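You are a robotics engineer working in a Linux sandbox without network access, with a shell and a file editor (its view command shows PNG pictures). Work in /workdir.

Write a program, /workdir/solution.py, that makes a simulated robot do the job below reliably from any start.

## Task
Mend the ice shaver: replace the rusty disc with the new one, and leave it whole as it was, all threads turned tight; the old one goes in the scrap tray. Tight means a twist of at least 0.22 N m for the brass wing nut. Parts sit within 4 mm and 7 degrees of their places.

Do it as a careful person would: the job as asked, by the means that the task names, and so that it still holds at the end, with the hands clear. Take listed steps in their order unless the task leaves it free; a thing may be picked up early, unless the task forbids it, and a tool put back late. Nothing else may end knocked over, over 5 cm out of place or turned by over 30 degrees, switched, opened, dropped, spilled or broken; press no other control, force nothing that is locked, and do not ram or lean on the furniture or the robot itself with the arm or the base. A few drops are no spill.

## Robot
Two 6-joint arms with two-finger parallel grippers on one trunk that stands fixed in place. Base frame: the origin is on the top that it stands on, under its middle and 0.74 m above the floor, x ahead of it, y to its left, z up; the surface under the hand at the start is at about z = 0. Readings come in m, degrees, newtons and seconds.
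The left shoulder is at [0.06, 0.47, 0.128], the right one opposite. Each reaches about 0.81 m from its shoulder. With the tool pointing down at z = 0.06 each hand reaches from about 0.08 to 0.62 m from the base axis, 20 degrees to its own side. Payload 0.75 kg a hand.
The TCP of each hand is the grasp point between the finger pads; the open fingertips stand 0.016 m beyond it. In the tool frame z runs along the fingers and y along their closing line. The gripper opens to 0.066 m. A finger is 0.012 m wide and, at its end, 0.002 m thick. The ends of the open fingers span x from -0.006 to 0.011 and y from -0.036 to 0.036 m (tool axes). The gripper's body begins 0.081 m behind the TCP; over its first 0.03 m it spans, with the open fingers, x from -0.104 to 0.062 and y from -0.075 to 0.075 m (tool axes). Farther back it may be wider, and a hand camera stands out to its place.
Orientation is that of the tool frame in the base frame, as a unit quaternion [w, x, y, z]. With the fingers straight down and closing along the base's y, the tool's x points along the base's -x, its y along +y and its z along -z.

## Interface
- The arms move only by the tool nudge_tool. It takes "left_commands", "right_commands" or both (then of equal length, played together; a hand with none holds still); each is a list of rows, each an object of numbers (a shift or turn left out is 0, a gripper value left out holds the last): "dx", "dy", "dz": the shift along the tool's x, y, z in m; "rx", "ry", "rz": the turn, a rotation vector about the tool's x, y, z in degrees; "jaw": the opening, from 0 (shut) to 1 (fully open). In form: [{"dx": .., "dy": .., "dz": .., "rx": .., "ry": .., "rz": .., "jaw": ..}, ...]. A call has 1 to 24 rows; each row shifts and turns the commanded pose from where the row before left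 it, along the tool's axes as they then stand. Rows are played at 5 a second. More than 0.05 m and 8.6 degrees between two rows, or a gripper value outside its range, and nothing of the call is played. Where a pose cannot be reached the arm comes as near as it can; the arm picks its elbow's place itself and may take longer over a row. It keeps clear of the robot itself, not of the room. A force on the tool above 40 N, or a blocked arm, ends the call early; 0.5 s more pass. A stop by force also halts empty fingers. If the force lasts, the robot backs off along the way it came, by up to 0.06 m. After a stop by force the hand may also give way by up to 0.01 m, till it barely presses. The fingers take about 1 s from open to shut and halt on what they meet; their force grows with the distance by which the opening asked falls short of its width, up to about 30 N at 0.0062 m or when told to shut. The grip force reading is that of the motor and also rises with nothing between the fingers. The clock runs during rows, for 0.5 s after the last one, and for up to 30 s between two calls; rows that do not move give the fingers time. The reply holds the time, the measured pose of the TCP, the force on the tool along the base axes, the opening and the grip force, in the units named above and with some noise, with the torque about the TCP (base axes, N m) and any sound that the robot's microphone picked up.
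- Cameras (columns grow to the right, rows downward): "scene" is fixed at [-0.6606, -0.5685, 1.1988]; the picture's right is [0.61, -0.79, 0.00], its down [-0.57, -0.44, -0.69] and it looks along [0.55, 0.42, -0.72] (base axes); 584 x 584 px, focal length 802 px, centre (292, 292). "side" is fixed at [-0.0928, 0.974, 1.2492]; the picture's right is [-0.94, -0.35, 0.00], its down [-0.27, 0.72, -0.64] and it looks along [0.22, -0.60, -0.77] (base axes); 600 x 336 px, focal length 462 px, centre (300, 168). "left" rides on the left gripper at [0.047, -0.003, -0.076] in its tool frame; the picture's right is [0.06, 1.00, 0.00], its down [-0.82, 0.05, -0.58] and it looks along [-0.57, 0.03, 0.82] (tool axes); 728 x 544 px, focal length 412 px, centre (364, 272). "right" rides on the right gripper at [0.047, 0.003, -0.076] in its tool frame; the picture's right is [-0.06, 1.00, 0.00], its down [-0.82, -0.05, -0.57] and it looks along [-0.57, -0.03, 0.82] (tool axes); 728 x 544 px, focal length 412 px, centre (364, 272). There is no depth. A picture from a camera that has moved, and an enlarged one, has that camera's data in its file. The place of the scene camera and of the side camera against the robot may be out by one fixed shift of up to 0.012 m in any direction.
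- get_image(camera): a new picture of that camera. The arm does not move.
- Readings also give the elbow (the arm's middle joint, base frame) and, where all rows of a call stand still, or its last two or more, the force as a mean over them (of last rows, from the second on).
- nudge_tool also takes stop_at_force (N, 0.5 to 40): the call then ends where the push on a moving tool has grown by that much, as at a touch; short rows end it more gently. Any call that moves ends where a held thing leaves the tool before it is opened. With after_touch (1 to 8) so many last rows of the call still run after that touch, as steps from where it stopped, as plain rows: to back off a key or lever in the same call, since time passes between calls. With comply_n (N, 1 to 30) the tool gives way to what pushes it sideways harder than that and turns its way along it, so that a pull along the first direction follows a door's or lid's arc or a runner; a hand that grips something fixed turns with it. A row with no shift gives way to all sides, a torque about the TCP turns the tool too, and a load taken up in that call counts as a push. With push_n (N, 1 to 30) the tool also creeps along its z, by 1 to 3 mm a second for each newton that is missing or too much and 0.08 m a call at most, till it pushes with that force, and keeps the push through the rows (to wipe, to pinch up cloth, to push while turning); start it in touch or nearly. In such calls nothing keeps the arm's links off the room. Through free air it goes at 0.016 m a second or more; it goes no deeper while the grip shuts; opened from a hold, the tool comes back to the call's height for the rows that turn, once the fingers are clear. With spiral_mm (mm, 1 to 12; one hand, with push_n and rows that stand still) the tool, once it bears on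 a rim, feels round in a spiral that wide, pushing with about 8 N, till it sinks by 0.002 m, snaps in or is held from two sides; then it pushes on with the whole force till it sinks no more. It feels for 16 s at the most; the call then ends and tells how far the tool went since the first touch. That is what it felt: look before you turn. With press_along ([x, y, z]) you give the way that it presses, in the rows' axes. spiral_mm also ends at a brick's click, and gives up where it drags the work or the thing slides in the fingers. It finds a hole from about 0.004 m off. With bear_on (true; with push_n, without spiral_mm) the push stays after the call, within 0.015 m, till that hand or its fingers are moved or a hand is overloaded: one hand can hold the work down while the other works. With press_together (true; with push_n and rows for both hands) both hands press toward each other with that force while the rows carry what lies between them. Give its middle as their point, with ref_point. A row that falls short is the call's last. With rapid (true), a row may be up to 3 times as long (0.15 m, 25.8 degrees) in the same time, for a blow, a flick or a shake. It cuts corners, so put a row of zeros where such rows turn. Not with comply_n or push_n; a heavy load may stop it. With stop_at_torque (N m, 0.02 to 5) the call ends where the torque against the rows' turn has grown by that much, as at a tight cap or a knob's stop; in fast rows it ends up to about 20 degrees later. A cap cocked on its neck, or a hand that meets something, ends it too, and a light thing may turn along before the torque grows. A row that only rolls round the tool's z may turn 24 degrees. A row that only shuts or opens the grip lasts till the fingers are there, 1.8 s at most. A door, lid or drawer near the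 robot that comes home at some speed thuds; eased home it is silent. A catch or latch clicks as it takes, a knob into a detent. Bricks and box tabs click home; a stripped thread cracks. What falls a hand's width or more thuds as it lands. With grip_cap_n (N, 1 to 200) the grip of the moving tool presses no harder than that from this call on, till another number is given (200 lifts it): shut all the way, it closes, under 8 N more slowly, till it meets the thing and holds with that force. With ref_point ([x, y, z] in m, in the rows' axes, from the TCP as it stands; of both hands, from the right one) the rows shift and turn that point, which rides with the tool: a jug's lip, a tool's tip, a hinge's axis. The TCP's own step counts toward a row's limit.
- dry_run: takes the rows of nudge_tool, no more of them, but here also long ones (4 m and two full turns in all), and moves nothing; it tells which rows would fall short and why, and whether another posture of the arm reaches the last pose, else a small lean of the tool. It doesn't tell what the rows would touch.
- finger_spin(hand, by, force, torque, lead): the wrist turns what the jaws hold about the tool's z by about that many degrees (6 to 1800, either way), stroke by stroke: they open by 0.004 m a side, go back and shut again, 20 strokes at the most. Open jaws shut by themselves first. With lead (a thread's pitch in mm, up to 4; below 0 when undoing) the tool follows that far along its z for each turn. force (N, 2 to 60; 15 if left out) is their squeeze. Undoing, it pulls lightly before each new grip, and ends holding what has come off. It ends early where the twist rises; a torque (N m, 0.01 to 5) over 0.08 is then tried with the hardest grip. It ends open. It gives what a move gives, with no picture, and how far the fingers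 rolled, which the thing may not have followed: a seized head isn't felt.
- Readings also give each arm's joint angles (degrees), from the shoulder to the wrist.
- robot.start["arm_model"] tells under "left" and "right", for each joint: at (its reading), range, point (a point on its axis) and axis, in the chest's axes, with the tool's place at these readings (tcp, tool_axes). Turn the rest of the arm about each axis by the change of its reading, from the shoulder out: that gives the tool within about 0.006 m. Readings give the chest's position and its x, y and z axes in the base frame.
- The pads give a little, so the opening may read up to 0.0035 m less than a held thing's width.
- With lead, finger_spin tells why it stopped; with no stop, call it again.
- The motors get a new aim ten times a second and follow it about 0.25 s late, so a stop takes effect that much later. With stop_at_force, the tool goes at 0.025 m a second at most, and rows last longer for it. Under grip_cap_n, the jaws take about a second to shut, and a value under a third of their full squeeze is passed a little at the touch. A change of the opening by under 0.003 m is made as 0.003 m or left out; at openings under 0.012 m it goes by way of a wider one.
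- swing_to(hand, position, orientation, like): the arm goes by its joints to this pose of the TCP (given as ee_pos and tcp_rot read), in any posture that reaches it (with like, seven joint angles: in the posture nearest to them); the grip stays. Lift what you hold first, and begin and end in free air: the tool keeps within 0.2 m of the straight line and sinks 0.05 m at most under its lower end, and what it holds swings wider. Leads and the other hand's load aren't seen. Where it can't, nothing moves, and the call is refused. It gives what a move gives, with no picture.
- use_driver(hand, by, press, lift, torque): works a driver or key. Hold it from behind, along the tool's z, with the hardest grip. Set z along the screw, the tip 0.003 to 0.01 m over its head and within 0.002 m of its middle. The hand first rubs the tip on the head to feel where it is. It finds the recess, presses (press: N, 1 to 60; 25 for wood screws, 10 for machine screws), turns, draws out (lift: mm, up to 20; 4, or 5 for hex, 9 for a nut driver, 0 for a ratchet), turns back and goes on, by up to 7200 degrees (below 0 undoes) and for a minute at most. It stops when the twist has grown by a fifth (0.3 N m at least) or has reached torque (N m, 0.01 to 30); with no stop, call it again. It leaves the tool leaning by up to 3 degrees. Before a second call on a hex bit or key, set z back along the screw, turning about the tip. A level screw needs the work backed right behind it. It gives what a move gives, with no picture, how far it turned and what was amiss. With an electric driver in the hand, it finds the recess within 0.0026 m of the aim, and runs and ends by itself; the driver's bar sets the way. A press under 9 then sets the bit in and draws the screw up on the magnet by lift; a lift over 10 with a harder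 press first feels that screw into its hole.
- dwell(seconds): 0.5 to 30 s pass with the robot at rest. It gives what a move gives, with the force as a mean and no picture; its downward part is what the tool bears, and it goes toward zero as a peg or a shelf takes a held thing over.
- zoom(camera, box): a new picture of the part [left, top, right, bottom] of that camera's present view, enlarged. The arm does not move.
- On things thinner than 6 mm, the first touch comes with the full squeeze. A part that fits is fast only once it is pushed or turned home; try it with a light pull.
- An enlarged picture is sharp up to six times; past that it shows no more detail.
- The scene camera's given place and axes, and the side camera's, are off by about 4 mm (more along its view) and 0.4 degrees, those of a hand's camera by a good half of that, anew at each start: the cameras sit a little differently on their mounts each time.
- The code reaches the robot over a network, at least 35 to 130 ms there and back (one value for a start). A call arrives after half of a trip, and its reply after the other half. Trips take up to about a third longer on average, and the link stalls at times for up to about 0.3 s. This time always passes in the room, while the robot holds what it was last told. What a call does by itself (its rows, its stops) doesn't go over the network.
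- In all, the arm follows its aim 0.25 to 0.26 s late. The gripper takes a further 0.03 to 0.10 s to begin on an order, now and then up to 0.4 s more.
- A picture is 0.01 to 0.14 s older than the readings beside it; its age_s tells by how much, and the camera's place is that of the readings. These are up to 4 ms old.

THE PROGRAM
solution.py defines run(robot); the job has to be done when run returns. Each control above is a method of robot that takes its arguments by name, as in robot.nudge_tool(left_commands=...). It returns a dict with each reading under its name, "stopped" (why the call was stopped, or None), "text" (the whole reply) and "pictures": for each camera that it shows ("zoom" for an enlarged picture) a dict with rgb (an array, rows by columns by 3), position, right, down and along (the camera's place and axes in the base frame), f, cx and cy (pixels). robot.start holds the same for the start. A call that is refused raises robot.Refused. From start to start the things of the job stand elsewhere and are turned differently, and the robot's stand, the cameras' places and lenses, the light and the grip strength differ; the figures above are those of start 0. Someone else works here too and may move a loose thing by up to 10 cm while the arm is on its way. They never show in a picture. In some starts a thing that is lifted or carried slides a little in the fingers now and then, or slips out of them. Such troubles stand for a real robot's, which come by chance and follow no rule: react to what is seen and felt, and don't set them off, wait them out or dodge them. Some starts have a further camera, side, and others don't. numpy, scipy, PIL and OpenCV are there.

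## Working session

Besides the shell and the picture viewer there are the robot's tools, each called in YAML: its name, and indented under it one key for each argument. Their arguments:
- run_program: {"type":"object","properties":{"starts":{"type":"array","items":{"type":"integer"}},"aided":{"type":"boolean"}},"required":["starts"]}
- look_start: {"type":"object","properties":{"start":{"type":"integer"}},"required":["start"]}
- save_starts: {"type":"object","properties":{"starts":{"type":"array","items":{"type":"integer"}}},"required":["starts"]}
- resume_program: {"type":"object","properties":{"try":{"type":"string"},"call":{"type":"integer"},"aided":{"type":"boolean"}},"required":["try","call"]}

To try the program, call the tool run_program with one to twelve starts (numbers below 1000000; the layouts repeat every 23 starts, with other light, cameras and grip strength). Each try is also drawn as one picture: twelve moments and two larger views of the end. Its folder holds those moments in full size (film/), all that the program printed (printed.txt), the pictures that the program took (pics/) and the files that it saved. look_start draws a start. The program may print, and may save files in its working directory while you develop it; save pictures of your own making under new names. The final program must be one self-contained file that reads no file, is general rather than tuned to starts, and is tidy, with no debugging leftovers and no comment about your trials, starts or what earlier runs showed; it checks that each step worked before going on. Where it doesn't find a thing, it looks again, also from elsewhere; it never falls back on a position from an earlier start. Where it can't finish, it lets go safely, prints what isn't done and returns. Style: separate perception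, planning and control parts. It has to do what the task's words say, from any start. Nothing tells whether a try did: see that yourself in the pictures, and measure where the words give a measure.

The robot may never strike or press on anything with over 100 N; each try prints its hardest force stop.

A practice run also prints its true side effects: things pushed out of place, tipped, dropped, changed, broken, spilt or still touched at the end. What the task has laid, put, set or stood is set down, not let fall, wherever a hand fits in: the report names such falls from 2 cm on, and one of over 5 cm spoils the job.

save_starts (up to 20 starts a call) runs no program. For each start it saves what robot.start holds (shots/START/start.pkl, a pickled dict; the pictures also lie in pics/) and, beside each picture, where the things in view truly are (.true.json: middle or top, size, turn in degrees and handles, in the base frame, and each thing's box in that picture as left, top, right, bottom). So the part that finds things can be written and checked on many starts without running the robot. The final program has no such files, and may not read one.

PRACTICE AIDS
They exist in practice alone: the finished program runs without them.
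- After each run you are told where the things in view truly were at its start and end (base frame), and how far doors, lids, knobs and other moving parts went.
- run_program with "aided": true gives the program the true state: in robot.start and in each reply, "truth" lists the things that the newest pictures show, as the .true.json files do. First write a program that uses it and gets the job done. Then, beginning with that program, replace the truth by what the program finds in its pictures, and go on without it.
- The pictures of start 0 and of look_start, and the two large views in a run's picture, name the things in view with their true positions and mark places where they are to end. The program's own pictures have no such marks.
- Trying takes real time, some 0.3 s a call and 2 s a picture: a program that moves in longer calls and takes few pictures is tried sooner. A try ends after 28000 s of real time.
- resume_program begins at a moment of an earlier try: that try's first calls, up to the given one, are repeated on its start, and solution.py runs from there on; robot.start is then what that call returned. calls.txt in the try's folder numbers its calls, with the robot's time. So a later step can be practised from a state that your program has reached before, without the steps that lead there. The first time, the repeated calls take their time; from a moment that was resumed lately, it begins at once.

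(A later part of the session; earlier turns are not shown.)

```bash
cd /workdir && wc -l src/*.py && cat src/00_head.py src/10_geom.py src/15_chain.py src/20_shapes.py
```

```text
   25 src/00_head.py
  198 src/10_geom.py
   48 src/15_chain.py
  179 src/20_shapes.py
  343 src/30_vision.py
   75 src/40_calib.py
  233 src/45_bench.py
  162 src/50_plan.py
  214 src/60_arm.py
  304 src/70_worker.py
  180 src/80_job.py
 1961 total
"""Replace the rusty disc of a hand-cranked ice shaver.

The left hand takes the shaver apart, lays the parts out on the table, fits the
new disc and builds everything up again; the right hand bins the old disc.
The arms' readings are too coarse for these fits, so each grip and each fit is
guided by the hand's camera: drawings of the parts are matched to its pictures.

Sections: geometry, drawings, perception, planning, control, the job.
Lengths are in metres, angles in degrees, and a pose is a 4 x 4 matrix.
"""
import copy
from collections import namedtuple
from functools import partial

import cv2
import numpy as np
from scipy.spatial import ConvexHull
from scipy.spatial.transform import Rotation

MM = 0.001
UP = np.array([0.0, 0.0, 1.0])


class Failure(Exception):
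    """A step did not work."""


# =============================================================================
# Geometry
# =============================================================================

def turn(vector):
    """Rotation matrix of a rotation vector."""
    return cv2.Rodrigues(np.radians(np.asarray(vector, float)))[0]


def turn_vector(matrix):
    return Rotation.from_matrix(matrix).as_rotvec(degrees=True)


def pose(position=(0, 0, 0), rotation=None, yaw=0.0):
    result = np.eye(4)
    result[:3, :3] = turn(yaw * UP) if rotation is None else rotation
    result[:3, 3] = position
    return result


def down(yaw, lean=0.0):
    """The tool pointing down, or leaning, with its camera looking along yaw."""
    return turn(yaw * UP) @ turn([0, -lean, 0]) @ np.diag([-1.0, 1, -1])


def inverse(frame):
    return pose(-frame[:3, :3].T @ frame[:3, 3], frame[:3, :3].T)


def apply(frame, points):
    return np.asarray(points) @ frame[:3, :3].T + frame[:3, 3]


def shifted(frame, offset):
    return pose(offset) @ frame


def raised(frame, height):
    return shifted(frame, height * UP)


def motion(twist, pivot):
    """The rigid motion that turns by twist[3:] about pivot and shifts by twist[:3]."""
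    rotation = turn(twist[3:])
    return pose(pivot + twist[:3] - rotation @ pivot, rotation)


def difference(goal, frame):
    """Shift and turn, along the world's axes, that take frame to goal."""
    return np.r_[goal[:3, 3] - frame[:3, 3], turn_vector(goal[:3, :3] @ frame[:3, :3].T)]


def yaw_of(frame):
    return float(np.degrees(np.arctan2(frame[1, 0] - frame[0, 1], frame[0, 0] + frame[1, 1])))


def heading_of(tool):
    return yaw_of(tool @ np.diag([-1, 1, -1, 1]))


def tilt_of(frame):
    return float(np.degrees(np.arccos(np.clip(frame[2, 2], -1, 1))))


def position(frame):
    return frame[:3, 3]


def height_of(frame):
    return float(frame[2, 3])


def wrap(angle, period=360.0):
    return (angle + period / 2) % period - period / 2


def norm(vector):
    return float(np.linalg.norm(vector))


def unit(vectors):
    return vectors / np.maximum(np.linalg.norm(vectors, axis=-1, keepdims=True), 1e-12)


def grid(centre, reach, step):
    """Points on a level square grid, within reach of centre."""
    ticks = np.arange(-int(reach / step), int(reach / step) + 1) * step
    offsets = np.stack(np.meshgrid(ticks, ticks, 0.0), -1).reshape(-1, 3)
    return centre + offsets[np.linalg.norm(offsets, axis=1) <= reach * 1.01]


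def sample_segments(starts, ends, spacing):
    """Points and directions at about even spacing along straight segments."""
    spans = ends - starts
    counts = np.maximum(1, np.round(np.linalg.norm(spans, axis=1) / spacing)).astype(int)
    index = np.repeat(np.arange(len(counts)), counts)
    rank = np.arange(counts.sum()) - np.repeat(np.cumsum(counts) - counts, counts)
    share = (rank + 0.5) / counts[index]
    return starts[index] + share[:, None] * spans[index], unit(spans)[index]


class Hull:
    """A convex solid, given by its corners."""

    def __init__(self, corners, material, trust=1.0):
        self.corners = np.asarray(corners, float)
        self.material, self.trust = material, trust
        hull = ConvexHull(self.corners)
        self.planes = hull.equations[np.unique(hull.equations.round(5), axis=0, return_index=True)[1]]
        pairs = set()
        for facet, neighbours in enumerate(hull.neighbors):
            for corner, other in enumerate(neighbours):
                if hull.equations[facet, :3] @ hull.equations[other, :3] < 0.99:
                    pairs.add(tuple(sorted(np.delete(hull.simplices[facet], corner))))
        self.pairs = np.array(sorted(pairs))
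        self.centre = (self.corners.min(0) + self.corners.max(0)) / 2
        self.radius = np.linalg.norm(self.corners - self.centre, axis=1).max()

    def edges(self, eye, spacing):
        return sample_segments(self.corners[self.pairs[:, 0]], self.corners[self.pairs[:, 1]], spacing)

    def hit(self, eye, rays):
        """Distance to the solid along each ray (inf for a miss) and the normal there."""
        slope = rays @ self.planes[:, :3].T + 1e-15
        reach = -(self.planes[:, :3] @ eye + self.planes[:, 3]) / slope
        entries = np.where(slope < 0, reach, -np.inf)
        entry, leave = entries.max(1), np.where(slope > 0, reach, np.inf).min(1)
        return np.where((entry < leave) & (entry > 0), entry, np.inf), self.planes[entries.argmax(1), :3]


class Tube:
    """An upright cylinder, optionally bored, and optionally slotted along x."""

    def __init__(self, outer, low, high, material, inner=0.0, at=(0, 0), slot=0.0, trust=1.0):
        self.outer, self.inner, self.low, self.high, self.slot = outer, inner, low, high, slot
        self.material, self.trust = material, trust
        self.at = np.array([at[0], at[1], 0.0])
        self.centre = self.at + UP * (low + high) / 2
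        self.radius = np.hypot(outer, (high - low) / 2)
        ring = np.radians(np.arange(0, 360, 22.5))
        self.corners = self.at + np.array([[outer * np.cos(a), outer * np.sin(a), z]
                                           for a in ring for z in (low, high)])

    def edges(self, eye, spacing):
        points, tangents, starts, ends = [], [], [], []
        for radius in (self.outer, self.inner)[:1 + (self.inner > 0)]:
            count = max(12, int(2 * np.pi * radius / spacing))
            angle = (np.arange(count) + 0.5) * 2 * np.pi / count
            angle = angle[np.abs(radius * np.sin(angle)) >= self.slot / 2]
            for z in (self.low, self.high):
                points.append(np.c_[radius * np.cos(angle), radius * np.sin(angle), np.full(len(angle), z)])
                tangents.append(np.c_[-np.sin(angle), np.cos(angle), 0 * angle])
        x, y, _ = eye - self.at
        if np.hypot(x, y) > self.outer * 1.02:
            for side in (-1, 1):
                angle = np.arctan2(y, x) + side * np.arccos(self.outer / np.hypot(x, y))
                rim = (self.outer + 2e-5) * np.array([np.cos(angle), np.sin(angle), 0])
                if abs(rim[1]) >= self.slot / 2:
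                    starts.append(rim + self.low * UP)
                    ends.append(rim + self.high * UP)
        if self.slot:
            near, far = (np.sqrt(r ** 2 - self.slot ** 2 / 4) for r in (self.inner, self.outer))
            for sx in (-1, 1):
                for sy in (-1, 1):
                    face = [[sx * r, sy * self.slot / 2, z] for r, z in
                            ((near, self.low), (far, self.low), (far, self.high), (near, self.high))]
                    starts += face
                    ends += face[1:] + face[:1]
        if starts:
            straight = sample_segments(np.array(starts), np.array(ends), spacing)
            points.append(straight[0])
            tangents.append(straight[1])
        return np.vstack(points) + self.at, np.vstack(tangents)

    def hit(self, eye, rays):
        eye = eye - self.at
        flat = (rays[:, :2] ** 2).sum(1) + 1e-15
        middle = -(rays[:, :2] @ eye[:2]) / flat
        miss = eye[:2] @ eye[:2] - middle ** 2 * flat
        with np.errstate(invalid="ignore"):
            options = [(np.where(rays[:, 2] < 0, self.high, self.low) - eye[2]) / (rays[:, 2] + 1e-15),
                       middle - np.sqrt((self.outer ** 2 - miss) / flat),
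                       middle + np.sqrt((self.inner ** 2 - miss) / flat)]
            if self.slot:
                options.append((np.sign(rays[:, 1]) * self.slot / 2 - eye[1]) / (rays[:, 1] + 1e-15))
            reach = np.array(options)
            spots = eye + reach[..., None] * rays
            radius = np.hypot(spots[..., 0], spots[..., 1])
            solid = ((reach > 0) & (radius < self.outer + 1e-7) & (radius > self.inner - 1e-7)
                     & (spots[..., 2] > self.low - 1e-7) & (spots[..., 2] < self.high + 1e-7)
                     & (np.abs(spots[..., 1]) > self.slot / 2 - 1e-7))
        reach = np.where(solid, reach, np.inf)
        face, each = reach.argmin(0), np.arange(len(rays))
        outward = unit(np.nan_to_num(spots[face, each]) * [1, 1, 0])
        normals = np.array([-np.sign(rays) * UP, outward, -outward, -np.sign(rays) * [0, 1, 0]])
        return reach[face, each], normals[face, each]


class Chain:
    """The six joints of an arm, as the robot itself reckons them."""

    JOINTS = [0, 1, 3, 4, 5, 6]

    def __init__(self, model, chest):
        self.rest = np.array(model["at"])[self.JOINTS]
        self.limits = np.array(model["range"])[self.JOINTS].T + [[1.5], [-1.5]]
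        self.points = np.array(model["point"])[self.JOINTS] + chest
        self.axes = unit(np.array(model["axis"])[self.JOINTS])
        self.tip = pose(model["tcp"] + chest, Rotation.from_matrix(np.transpose(model["tool_axes"])).as_matrix())

    def links(self, joints):
        """The tool's pose, and a point on each joint's axis with that axis."""
        frame, points, axes = np.eye(4), [], []
        for point, axis, angle in zip(self.points, self.axes, joints - self.rest):
            points.append(apply(frame, point))
            axes.append(frame[:3, :3] @ axis)
            frame = frame @ motion(np.r_[0, 0, 0, axis * angle], point)
        return frame @ self.tip, np.array(points), np.array(axes)

    def tool(self, joints):
        return self.links(joints)[0]


WEIGHTS = np.repeat([1 / MM, 1.0], 3)


def twists(points, axes, at):
    """The shift of a point and the turn, per degree of each joint."""
    return np.r_[np.radians(np.cross(axes, at - points)).T, axes.T]


def solve_joints(links, goal, joints, limits=(-np.inf, np.inf)):
    """The joint angles near the given ones that reach goal; at a limit, the lean gives way."""
    for _ in range(20):
        tool, points, axes = links(joints)
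        matrix, miss = WEIGHTS[:, None] * twists(points, axes, tool[:3, 3]), WEIGHTS * difference(goal, tool)
        free = np.ones(6, bool)
        for _ in range(2):
            step = np.linalg.solve(matrix.T @ matrix * np.outer(free, free) + 1e-3 * np.eye(6), free * (matrix.T @ miss))
            free &= ~((joints <= limits[0]) & (step < 0) | (joints >= limits[1]) & (step > 0))
        joints = np.clip(joints + step / max(1, np.abs(step).max() / 25), *limits)
        if np.abs(step).max() < 0.02:
            break
    return joints


# =============================================================================
# Drawings of the things and of the robot
# =============================================================================

WOOD, RED, DARK, WHITE, STEEL, BRASS, RUST, BROWN, HOLE, GREEN, FINGER = range(11)
COLOURS = np.array([(195, 155, 95), (145, 28, 28), (45, 43, 42), (190, 185, 170), (150, 148, 142),
                    (190, 150, 35), (120, 80, 55), (85, 40, 20), (0, 0, 0), (50, 125, 80), (18, 17, 15)], float)

# Mean and spread of log(red / green), log(green / blue) and log(green), against the table's wood.
TINTS = {WOOD: ((0, 0, -0.15), (0.05, 0.06, 0.4)), RED: ((1.0, -0.25, -1.2), (0.27, 0.14, 0.6)),
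         DARK: ((-0.14, -0.32, -1.5), (0.12, 0.13, 0.4)), WHITE: ((-0.16, -0.35, 0.1), (0.06, 0.07, 0.45)),
         STEEL: ((-0.16, -0.35, 0), (0.06, 0.07, 0.45)), BRASS: ((0.2, 0.75, -0.7), (0.3, 0.25, 0.9)),
         RUST: ((0.35, 0.04, -0.85), (0.08, 0.13, 0.45)), GREEN: ((-0.65, -0.1, -0.3), (0.08, 0.08, 0.45))}


def expected_contrast():
    """Direction of the colour change between two materials; zero where gloss makes it unsure."""
    table = unit(COLOURS[None] - COLOURS[:, None])
    unsure = [(STEEL, WHITE), (BRASS, WOOD), (STEEL, BRASS), (DARK, FINGER), (DARK, BROWN), (RED, BROWN)]
    for one, other in unsure + [(HOLE, material) for material in range(len(COLOURS))]:
        table[one, other] = table[other, one] = 0
    for grey in (STEEL, WHITE):
        table[WOOD, grey] = unit(np.array([-0.6, -0.1, 0.8]))
        table[grey, WOOD] = -table[WOOD, grey]
    return table


def expected_clarity():
    """How far an edge between two materials can be relied on."""
    table = 1 - 0.6 * np.eye(len(COLOURS))
    table[FINGER, FINGER] = 0
    table[FINGER, DARK] = table[DARK, FINGER] = 0.3
    return table


CONTRAST, CLARITY = expected_contrast(), expected_clarity()


def box(xs, ys, zs, material, trust=1.0):
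    return Hull([(x, y, z) for x in xs for y in ys for z in zs], material, trust)


def block(xs, ys, zs, material, trust=1.0):
    """A box, in millimetres."""
    return box(*(np.array(span) * MM for span in (xs, ys, zs)), material, trust)


def lathe(outer, low, high, material, inner=0.0, at=(0, 0), slot=0.0, trust=1.0):
    """A tube, in millimetres."""
    return Tube(outer * MM, low * MM, high * MM, material, inner * MM, np.array(at) * MM, slot * MM, trust)


SIDES = (-1, 1)
POST = 78


def draw_frame():
    solids = [block((46.1, 64.3), (-65, 65), (0, 5.8), RED), lathe(66, 70.5, 81.5, RED, inner=44.1),
              lathe(60.1, 81.5, 93.9, RED, inner=51.9, slot=18), lathe(44, 52, 70.4, STEEL, trust=0)]
    for s in SIDES:
        solids += [block((-64.5, 64.5), (s * 65, s * 97.7), (0, 6), RED),
                   block((-13.5, 13.5), (s * 64, s * 89.9), (6, 81.2), RED),
                   lathe(8.8, 81.2, 150, RED, at=(0, s * POST)), lathe(3.7, 150, 166.5, STEEL, at=(0, s * POST)),
                   lathe(3, 166.5, 169.2, STEEL, at=(0, s * POST))]
        solids += [lathe(4.5, 6, 6.5, STEEL, at=(t * 47.5, s * 81.5)) for t in SIDES]
    return solids


def draw_disc(material):
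    solids = [lathe(50, 0, 4, material), lathe(8, 4, 17.2, material)]
    solids += [block((s * 49, s * 60), (-5.7, 5.7), (0, 4), material) for s in SIDES]
    blade = block((12.9, 41), (3.9, 5.9), (3, 4.1), HOLE).corners
    return solids + [Hull(blade @ turn((9.35 + angle) * UP).T, HOLE) for angle in range(0, 360, 60)]


def draw_drum():
    return [lathe(50.1, 0, 51.8, WHITE, inner=46)] + [
        lathe(50.2, z - 0.9, z + 0.9, DARK, inner=49) for z in (15, 37)]


def draw_spindle():
    solids = [lathe(44.6, 9, 13, STEEL), lathe(6, 13, 93, STEEL), block((-3.55, 3.55), (-3.55, 3.55), (93, 108.9), STEEL)]
    return solids + [lathe(2, 0, 9, STEEL, at=turn(angle * UP)[:2, 0] * 30, trust=0) for angle in range(0, 360, 90)]


def draw_bar():
    return [block((-13.9, 13.9), (-91.9, 91.9), (0, 11.9), RED), lathe(12.6, 11.9, 26.1, BRASS, inner=7.3)] + [
        lathe(4.8, 11.8, 12, HOLE, at=(0, s * POST)) for s in SIDES]


def draw_nut():
    wing = [(6, 1.9), (16.85, 7.75), (19.8, 15.35), (16.9, 22.4), (11.05, 21.6), (6, 9)]
    return [lathe(8.1, 0, 10.7, BRASS, inner=4.8)] + [
        Hull(np.array([(t * 1.7, s * y, z) for y, z in wing for t in SIDES]) * MM, BRASS) for s in SIDES]


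def draw_wheel():
    solids = [lathe(49.9, 2, 11.4, DARK, inner=40.3), lathe(7.8, 11.4, 38.5, BROWN, at=(0, -41.9), trust=0.3)]
    for s in SIDES:
        solids += [block((s * 4.45, s * 13.5), (-13.5, 13.5), (0, 17.6), DARK),
                   block((-4.45, 4.45), (s * 4.45, s * 13.5), (0, 17.6), DARK),
                   block((s * 13.5, s * 41), (-4.5, 4.5), (4, 9.2), DARK),
                   block((-4.5, 4.5), (s * 13.5, s * 41), (4, 9.2), DARK)]
    return solids


def draw_finger(side):
    """One finger in the tool's axes, with the jaws shut."""
    blade = [(x, y, z) for x, z in ((8.4, 16.1), (-1.7, 16.0)) for y in (0, 1.5)]
    blade += [(x, y, z) for x, z in ((20.5, -45.2), (-23.6, -45.8)) for y in (6.07, 29)]
    root = [(x, y, z) for y in (5.5, 24) for x, z in ((25, -45), (30, -49), (32, -57), (30, -72), (-17, -72), (-17, -45))]
    return [Hull(np.array(corners) * [1, side, 1] * MM, FINGER, trust) for corners, trust in ((blade, 1), (root, 0))]


def draw_tray():
    solids = [block((-72, 72), (-77, 77), (0, 4), GREEN, trust=0)]
    for s in SIDES:
        solids += [block((s * 72, s * 75), (-70, 70), (0, 22), GREEN), block((-65, 65), (s * 77, s * 80), (0, 22), GREEN)]
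    return solids


def draw_leaflet():
    def prism(section, half, trust):
        return Hull(np.array([(x, s * half, z) for x, z in section for s in SIDES]) * MM, WHITE, trust)
    return [prism([(-96, 1), (-95, 0), (57, 264), (58, 263)], 210, 1), prism([(-94, 0), (96, 0), (57, 258)], 205, 0)]


def draw_mast():
    """The camera mast, in the base frame."""
    pole = [lathe(24, z, z + 1, DARK, at=(x, 0)).corners for x, z in ((-3, 80), (-168, 580))]
    return [lathe(46, 0, 45, STEEL, trust=0), lathe(36, 45, 90, DARK, trust=0), Hull(np.vstack(pole), DARK, 0)]


def draw_limbs(joints):
    """An arm's links, between the given points."""
    knob = block((-28, 28), (-28, 28), (-28, 28), DARK).corners
    return [Hull(np.vstack([knob + one, knob + other]), DARK, 0) for one, other in zip(joints, joints[1:])]


FRAME = draw_frame()
FINGERS = {side: draw_finger(side) for side in SIDES}
PALM = [block((-25, 25), (-75, 75), (-110, -72), DARK, 0), block((-104, -25), (-32, 32), (-120, -81), DARK, 0),
        block((25, 70), (-25, 25), (-110, -64), DARK, 0)]
PEDESTAL = [lathe(108, 0, 20, DARK, trust=0), lathe(62, 20, 160, DARK, trust=0),
            block((-180, 0), (-55, 55), (0, 45), DARK, trust=0)]

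HEADING = -90  # of the hand while it works on the shaver
STROKE = (-135, 45)  # the headings between which it turns a nut


def grips(x, y, z, step):
    """Poses of the tool on a part, the best first; the offsets, in millimetres, are those at heading 0."""
    turns = sorted(wrap(np.arange(0, 360, step)), key=lambda angle: (abs(wrap(angle, 180)), abs(angle)))
    return [pose(yaw=HEADING + angle) @ pose(np.array([x, y, z]) * MM, down(0)) for angle in turns]


# period: the span of turns in which it looks different (the leaflet faces the robot); home: its pose in
# the shaver; opening and width: the jaws before and after gripping it; entry: its height over home where
# it comes free; mate: the loose part that it has to meet, and gate: the height by which it has met it.
Part = namedtuple("Part", "solids period home grips opening width entry mate gate", defaults=(None,) * 7)

WHEEL, BAR, SPINDLE, DRUM = "hand wheel", "cross bar", "press spindle", "ice drum"
OLD_DISC, NEW_DISC, NUTS = "rusty disc", "new disc", ("left wing nut", "right wing nut")
SHAVER, TRAY, LEAFLET, MAST = "shaver's frame", "scrap tray", "leaflet", "mast"
STACK = (DRUM, SPINDLE, BAR, *NUTS, WHEEL)  # what lies over the disc, from the bottom up

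PARTS = {
    WHEEL: Part(draw_wheel(), 360, pose(0.185 * UP), grips(3, 0, 28, 180), 0.045, 0.0264, 0.016, SPINDLE, 0.009),
    BAR: Part(draw_bar(), 180, pose(0.150 * UP), grips(3, 0, 21, 180), 0.05, 0.0277, 0.051, SPINDLE, 0.027),
    SPINDLE: Part(draw_spindle(), 90, pose(0.092 * UP), grips(3, 0, 111.5, 90), 0.03, 0.0075, 0.046, DRUM, 0.028),
    DRUM: Part(draw_drum(), 15, pose(0.086 * UP), grips(3, 48.2, 50, 15), 0.03, 0.002, 0.008),
    TRAY: Part(draw_tray(), 180), LEAFLET: Part(draw_leaflet(), 90)}
PARTS.update({name: Part(draw_disc(material), 180, pose(0.082 * UP), grips(3, 0, 23.5, 15), 0.04, 0.0154, 0.012)
              for name, material in ((OLD_DISC, RUST), (NEW_DISC, STEEL))})
PARTS.update({name: Part(draw_nut(), 180, pose((0, side * POST * MM, 0.1622)), grips(0, 0, 19.5, 180),
                         0.053, 0.0155, 0.007) for name, side in zip(NUTS, (1, -1))})
PITCH = 1.2 * MM
```

```bash
cd /workdir && cat src/50_plan.py src/60_arm.py
```

```text
# =============================================================================
# Planning
# =============================================================================

def skin(bodies, step):
    """Points on the upper side and along the edges of bodies."""
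    points = []
    for body in bodies:
        middle = centre_of(body)
        eye = middle + 200 * UP
        rays = unit(grid(middle, norm((corners_of([body]).max(0) - middle)[:2]), step) - eye)
        hits = cast([body], eye, rays)
        points.append((eye + hits.distance[:, None] * rays)[hits.material != WOOD])
        points += [apply(body.pose, solid.edges(apply(inverse(body.pose), eye), step)[0]) for solid in body.solids]
    return np.vstack(points)


def underside(width, load=None):
    """Points on the lower side of a hand and of what it holds, in the tool's axes."""
    points = skin(hand_bodies(pose(UP), width, load).values(), 8 * MM) - UP
    points = points[np.argsort(-points[:, 2])]
    return points[np.unique(np.round(points[:, :2] / (6 * MM)), axis=0, return_index=True)[1]]


class Relief:
    """How high things stand over each spot of the table, with a margin round them."""

    def __init__(self, bodies):
        points = skin(bodies, CELL)
        heights = np.full(FLOOR.shape[:2], -1, np.float32)
        np.maximum.at(heights, cells(points), points[:, 2])
        self.heights = cv2.dilate(heights, cv2.getStructuringElement(cv2.MORPH_ELLIPSE, (5, 5)))

    def gap(self, points, floor=-1.0):
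        """How far the points could sink before they met something."""
        return float((points[:, 2] - np.maximum(floor, self.heights[cells(points)])).min())


class Planner:
    """Chooses routes, grips and places to lay things down."""

    HEADROOM = 0.025
    CRUISE = 0.10  # no loose part stands higher, wherever it may have been moved to
    REACH = 0.565

    def __init__(self, bench, arms):
        self.bench, self.arms = bench, arms

    def relief(self, arm, without=None):
        bodies = [body for name, body in self.bench.bodies.items() if name != without]
        bodies += [body for other in self.arms if other is not arm for body in other.bodies().values()]
        return Relief(bodies + [arm.bodies()[arm.side, "pedestal"]])

    def route(self, arm, goal):
        """Legs of joint angles that lead to a pose, clear over everything on the way."""
        relief, points = self.relief(arm), underside(arm.width, arm.load)
        start, end = arm.joints, arm.posture_for(goal)
        line = np.linspace(start, end, int(np.abs(end - start).max() / 3) + 3)
        tools = [arm.links(joints)[0] for joints in line]
        distance = norm((goal - arm.tool)[:2, 3])
        floor = self.CRUISE if distance > 0.06 else 0.0
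        options = []
        for bulge in (0, -0.05, 0.05, -0.1, 0.1):
            frames = [shifted(tool, bulge * np.sin(angle) * unit((position(tool) - arm.foot) * [1, 1, 0]))
                      for tool, angle in zip(tools, np.linspace(0, np.pi, len(tools)))]
            heights = np.array([height_of(frame) + max(0, self.HEADROOM - relief.gap(apply(frame, points), floor))
                                for frame in frames])
            heights = np.maximum(heights, np.maximum(np.r_[heights[1:], 0], np.r_[0, heights[:-1]]))
            heights = np.minimum(np.maximum.accumulate(heights), np.maximum.accumulate(heights[::-1])[::-1])
            frames = [raised(frame, height - height_of(frame)) for frame, height in zip(frames, heights)]
            path = [arm.joints_for(frame, joints) for frame, joints in zip(frames, line)]
            reached = [arm.links(joints)[0] for joints in path]
            if min(relief.gap(apply(tool, points)) for tool in reached) > 0.4 * self.HEADROOM:
                lean = max(norm(difference(frame, tool)[3:]) for frame, tool in zip(frames, reached))
                options.append((lean, path))
                if lean < 3:
                    break
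        if not options or min(lean for lean, _ in options) > 20:
            raise Failure("no clear way for the hand")
        _, path = min(options, key=lambda option: option[0])
        legs = [arm.path_between(start, path[0]), path, arm.path_between(path[-1], end)]
        return [leg for leg, before in zip(legs, (start, path[0], path[-1])) if np.abs(leg - before).max() > 0.3]

    def fits(self, arm, tool, relief, points):
        """Whether a hand has room at a pose, and can come straight down to it."""
        if relief.gap(apply(tool, points)) < 0.008:
            return False
        for goal in (tool, raised(tool, 0.05)):
            joints = arm.posture_for(goal)
            reached, points, _ = arm.links(joints)
            if norm(WEIGHTS * difference(goal, reached)) > 1.5 or abs(joints[5]) > 160:
                return False
            if relief.gap(np.linspace(points[2], points[4], 30)) < 0.06:
                return False
        return True

    def grip_for(self, arm, name):
        """The best pose of the tool on a part, in the part's axes."""
        part = PARTS[name]
        if self.bench.in_shaver(name):
            best = np.mean(STROKE) if name in NUTS else HEADING
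            return min(part.grips, key=lambda grip: abs(wrap(heading_of(self.bench.pose(name) @ grip) - best)))
        relief, points = self.relief(arm, without=name), underside(part.opening)
        for grip in part.grips:
            if self.fits(arm, self.bench.pose(name) @ grip, relief, points):
                return grip
        raise Failure(f"no room to grip the {name}")

    def seat_for(self, arm):
        """Of the poses in which the held part is at home, the one that suits the hand best."""
        part = PARTS[arm.load.name]
        seats = [part.home @ pose(yaw=yaw) for yaw in range(0, 360, min(part.period, 180))]
        return min(seats, key=lambda seat: abs(wrap(heading_of(seat @ inverse(arm.load.pose)) - HEADING)))

    def meeting(self, name, seat):
        """A part's seat, moved to where its loose mate now stands."""
        mate = self.bench.bodies[PARTS[name].mate]
        top = apply(mate.pose, corners_of([Body(mate.solids, pose())])[:, 2].max() * UP)
        return pose(top * [1, 1, 0], yaw=wrap(yaw_of(mate.pose), 90) if name == WHEEL else 0) @ seat

    def room(self, arm, relief):
        """For each spot of the table, how far it is from the nearest one that has to stay free."""
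        name = arm.load.name
        free = self.bench.bare & (relief.heights < 0)
        berth = 0.045 * (corners_of([Body(PARTS[name].solids, pose())])[:, 2].max() > 0.06)
        if name in STACK:
            free &= np.linalg.norm(FLOOR - self.arms[1].foot, axis=2) > self.REACH + 0.04 + berth
        if name != NEW_DISC and NEW_DISC in self.bench.bodies:
            free &= np.linalg.norm(FLOOR - position(self.bench.pose(NEW_DISC)), axis=2) > 0.06 + berth
        return cv2.distanceTransform(np.uint8(free), cv2.DIST_L2, 5) * CELL

    def parking(self, arm, taker=None):
        """A pose on the table for the held part, from where this hand or the taker can pick it up, or None."""
        part, grip = PARTS[arm.load.name], inverse(arm.load.pose)
        relief, points = self.relief(arm), underside(part.opening)
        room = self.room(arm, relief)
        footprint = np.unique(np.round(skin([Body(part.solids, pose())], CELL) * [1, 1, 0] / (2 * CELL)), axis=0) * 2 * CELL
        spots = grid(arm.foot, self.REACH, 3 * CELL)
        stretch = np.max([np.linalg.norm(spots - hand.foot, axis=1) for hand in (arm, taker or arm)], axis=0)
        keep = (room[cells(spots)] > 0.015) & (stretch < self.REACH)
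        spots, stretch = spots[keep], stretch[keep]
        effort = np.linalg.norm(spots, axis=1) + 4 * np.maximum(0, stretch - 0.42) + 4 * np.maximum(0, 0.2 - stretch)
        options = []
        for angle in range(-180, 180, 30):
            rest = pose(yaw=HEADING + angle - heading_of(grip))
            margin = room[cells(spots[:, None] + apply(rest, footprint))].min(1)
            costs = effort + 8 * np.maximum(0, 0.02 - margin) + 0.0004 * abs(angle)
            options += [(cost, spot, rest) for cost, spot in zip(costs[margin > 0], spots[margin > 0])]
        for _, spot, rest in sorted(options, key=lambda option: option[0]):
            if self.fits(arm, shifted(rest, spot) @ grip, relief, points):
                return shifted(rest, spot)
        return None

    def lookouts(self, arm):
        """Poses high over the table, from which a hand's camera sees what the arm can reach."""
        inward = -np.sign(arm.chain.points[0, 1])
        for bearing in (70, 25, -20, -65):
            for glance in (0, 60):
                spot = arm.foot + turn(inward * bearing * UP) @ [0.22, 0, 0.33]
                yield pose(spot, down(inward * (bearing + glance)))


# =============================================================================
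# Control
# =============================================================================

OPENING = 0.066


class Link:
    """Passes calls on to the robot, and each new reading to both arms."""

    def __init__(self, robot):
        self.robot, self.start = robot, robot.start
        self.arms = [Arm(self, side) for side in ("left", "right")]

    def nudge(self, side, rows, **options):
        """Play rows; returns why they were stopped, or None."""
        try:
            reply = self.robot.nudge_tool(**{f"{side}_commands": rows}, **options)
        except self.robot.Refused as refusal:
            raise Failure(f"a move was refused: {refusal}") from refusal
        for arm in self.arms:
            arm.read(reply)
        return reply["stopped"]

    def picture(self, camera, box=None):
        if box is None:
            return self.robot.get_image(camera=camera)["pictures"][camera]
        return self.robot.zoom(camera=camera, box=[float(value) for value in box])["pictures"]["zoom"]


class Stopped(Failure):
    """The robot ended a move early."""


class Arm:
    """Moves one hand to true poses, making up for the joints' sag and friction.

    A joint stays put until its command leaves a dead band.  The arm keeps track of
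    the middle and the half width of each band, and commands to its edge to move.
    """

    def __init__(self, link, side):
        self.link, self.side = link, side
        self.chain = Chain(link.start["arm_model"][side], np.array(link.start["chest position"]))
        self.read(link.start)
        self.aim = self.joints
        mount = inverse(self.chain.tool(self.joints)) @ Picture(link.start["pictures"][side]).camera
        self.calibration = Calibration(self.chain, mount)
        self.anchor = np.eye(4)  # what the last sighting adds to the calibration, near where it was made
        self.middle, self.trend = np.zeros(6), np.zeros(6)
        self.band = np.array([0.16, 0.55, 0.36, 0.13, 0.2, 0.15])
        self.load = None

    def read(self, reply):
        """Take in a reply; the pose that it gives sharpens its rounded joint angles."""
        w, x, y, z = reply[f"{self.side}_tcp_rot"]
        reading = pose(reply[f"{self.side}_ee_pos"], Rotation.from_quat([x, y, z, w]).as_matrix())
        joints = np.array(reply[f"{self.side}_joint angles"])[Chain.JOINTS]
        tool, points, axes = self.chain.links(joints)
        matrix = WEIGHTS[:, None] * twists(points, axes, position(tool))
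        miss = WEIGHTS * difference(reading, tool)
        self.joints = joints + np.linalg.solve(matrix.T @ matrix + np.eye(6), matrix.T @ miss)
        self.width = reply[f"{self.side}_grip_width"]
        self.twist = -reading[:3, 2] @ reply[f"{self.side}_wrist_torque"]

    def links(self, joints):
        tool, points, axes = self.calibration.links(joints)
        return self.anchor @ tool, apply(self.anchor, points), axes @ self.anchor[:3, :3].T

    @property
    def tool(self):
        return self.anchor @ self.calibration.tool(self.joints)

    @property
    def foot(self):
        return apply(self.calibration.stand, self.chain.points[0] * [1, 1, 0])

    @property
    def carried(self):
        """The pose of the held part."""
        return self.tool @ self.load.pose

    def take(self, name, frame):
        self.load = Load(name, inverse(self.tool) @ frame)

    def bodies(self):
        tool, points, _ = self.links(self.joints)
        limbs = draw_limbs([points[1], points[2], points[4], apply(tool, [0, 0, -0.14])])
        bodies = hand_bodies(tool, self.width, self.load, self.side)
        return {**bodies, (self.side, "limbs"): Body(limbs, pose()),
                (self.side, "pedestal"): Body(PEDESTAL, pose(self.foot, self.calibration.stand[:3, :3]))}

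    def sighted(self, camera, spread):
        """Take in where the hand's camera was found to be."""
        self.calibration.learn(self.joints, camera, spread)
        self.anchor = camera @ inverse(self.calibration.camera(self.joints))

    def picture(self, around=None, radius=None):
        """A picture of the hand's camera, enlarged on a ball round a point if one is given."""
        whole = Picture(self.link.start["pictures"][self.side], self.tool @ self.calibration.mount)
        if around is None:
            return Picture(self.link.picture(self.side), whole.camera)
        half = np.clip(whole.focal * radius / norm(around - whole.eye) / whole.size[1], 0.09, 0.5) * whole.size
        middle = np.clip(whole.project(around), half, whole.size - half)
        return Picture(self.link.picture(self.side, np.r_[middle - half, middle + half]), whole.camera)

    def joints_for(self, goal, near):
        return solve_joints(self.links, goal, near, self.chain.limits)

    def posture_for(self, goal):
        """The joint angles for a pose anywhere, with the elbow up and the wrist's roll inside its range."""
        x, y, _ = (position(goal) - self.foot) @ self.calibration.stand[:3, :3]
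        waist = -np.degrees(np.arctan2(y, x))
        joints = np.array([waist, 0, 90, 0, 90, heading_of(inverse(self.calibration.stand) @ goal) + waist])
        joints = solve_joints(self.links, goal, joints, self.chain.limits + np.outer([-1, 1], [0, 0, 0, 0, 0, 360]))
        return self.joints_for(goal, np.r_[joints[:5], wrap(joints[5])])

    def path_between(self, start, end, step=0.03):
        """Joint angles that move the tool along a straight line."""
        first, last = (position(self.links(joints)[0]) for joints in (start, end))
        count = int(max(norm(last - first) / step, np.abs(end - start).max() / 6.5)) + 1
        line = zip(np.linspace(first, last, count + 1)[1:-1], np.linspace(start, end, count + 1)[1:-1])
        return np.array([self.joints_for(pose(spot, self.links(joints)[0][:3, :3]), joints) for spot, joints in line] + [end])

    def send(self, rows, aims, **options):
        """Play rows that lead to the given commands of the joints."""
        for first in range(0, len(rows), 24):
            stopped = self.link.nudge(self.side, rows[first:first + 24], **options)
            self.aim = self.joints if stopped else aims[:first + 24][-1]
            if stopped:
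                raise Stopped(stopped)

    def play(self, aims):
        """Command a series of joint angles, in rows that the robot accepts."""
        series = [self.aim]
        for aim in aims:
            step = difference(self.chain.tool(aim), self.chain.tool(series[-1]))
            count = int(max(norm(step[:3]) / 0.04, norm(step[3:]) / 7.5)) + 1
            series += list(np.linspace(series[-1], aim, count + 1)[1:])
        poses = [self.chain.tool(joints) for joints in series]
        steps = [inverse(before) @ after for before, after in zip(poses, poses[1:])]
        self.send([dict(zip(("dx", "dy", "dz", "rx", "ry", "rz"), map(float, np.r_[position(step), turn_vector(step[:3, :3])])))
                   for step in steps], series[1:])

    def follow(self, path, free=True):
        """Go along a path of joint angles; in free air, learn from where the joints come to rest."""
        before = self.joints
        steps = np.diff(np.vstack([before, path]), axis=0)
        trends = np.sign(steps) * (np.abs(steps) * len(path) > 0.05)
        aims = list(path + self.middle + trends * self.band)
        if len(path) > 1:
            aims.insert(0, before + self.middle + trends[0] * self.band)
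        self.play(aims)
        trend = trends[-1]
        if free:
            lag = np.clip(path[-1] - self.joints, -2, 2) * (trend != 0)
            if np.abs(path[-1] - before).max() > 3:
                self.middle = self.middle + 0.85 * lag
            else:
                turned_back = trend * self.trend < 0
                self.band = np.clip(self.band + 0.2 * turned_back * trend * lag, 0.05, 1.2)
                self.middle = self.middle + np.where(turned_back, 0.35, 0.6) * lag
        self.trend = np.where(trend != 0, trend, self.trend)

    def move(self, goal, step=0.03, free=True):
        """Go straight to a pose nearby."""
        self.follow(self.path_between(self.joints, self.joints_for(goal, self.joints), step), free)

    def settle(self, goal, across=0.6 * MM, along=1.0 * MM):
        """Correct the pose until it is within the given distances across and along the vertical."""
        for _ in range(10):
            miss = difference(goal, self.tool)
            if norm(miss[:2]) < across and abs(miss[2]) < along and norm(miss[3:]) < 0.7:
                return
            lean = miss[3:] * min(1, 0.25 / (norm(miss[3:]) + 1e-9))
            self.move(motion(np.r_[0, 0, 0, -lean], position(goal)) @ goal, step=0.01)
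        if norm(difference(goal, self.tool)[:3]) > 3 * MM:
            raise Failure("the hand does not come to rest where it should")

    def feel_to(self, goal, step):
        """Go straight up or down to a pose in short steps; False where something is in the way."""
        rise = height_of(goal) - height_of(self.tool)
        way, count = np.sign(rise), int(abs(rise) / step) + 1
        for left in np.linspace(rise, 0, count + 1)[1:]:
            before, waypoint = height_of(self.tool), raised(goal, -left)
            self.move(waypoint, free=False)
            lag, progress = way * (height_of(waypoint) - height_of(self.tool)), way * (height_of(self.tool) - before)
            if lag > 2 * MM and progress < 0.4 * abs(rise) / count:
                return False
        return True

    def roll(self, angle, **options):
        """Turn the hand about its fingers, anticlockwise as seen from above."""
        count = int(abs(angle) / 22.6) + 1
        aims = np.linspace(self.aim, self.aim + [0, 0, 0, 0, 0, angle], count + 1)[1:]
        self.send([{"rz": float(-angle / count)}] * count, aims, **options)
        self.trend[5] = np.sign(angle)

    def relax(self):
        """Stop pushing: command the middle of each dead band."""
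        self.play([self.joints + self.middle])

    def jaws(self, width):
        self.send([{"jaw": float(np.clip(width / OPENING, 0, 1))}], [self.aim])

    def steady_twist(self):
        """The torque against a clockwise turn, as the mean of a few readings."""
        readings = [self.twist]
        for _ in range(3):
            self.send([{}], [self.aim])
            readings.append(self.twist)
        return float(np.mean(readings))
```

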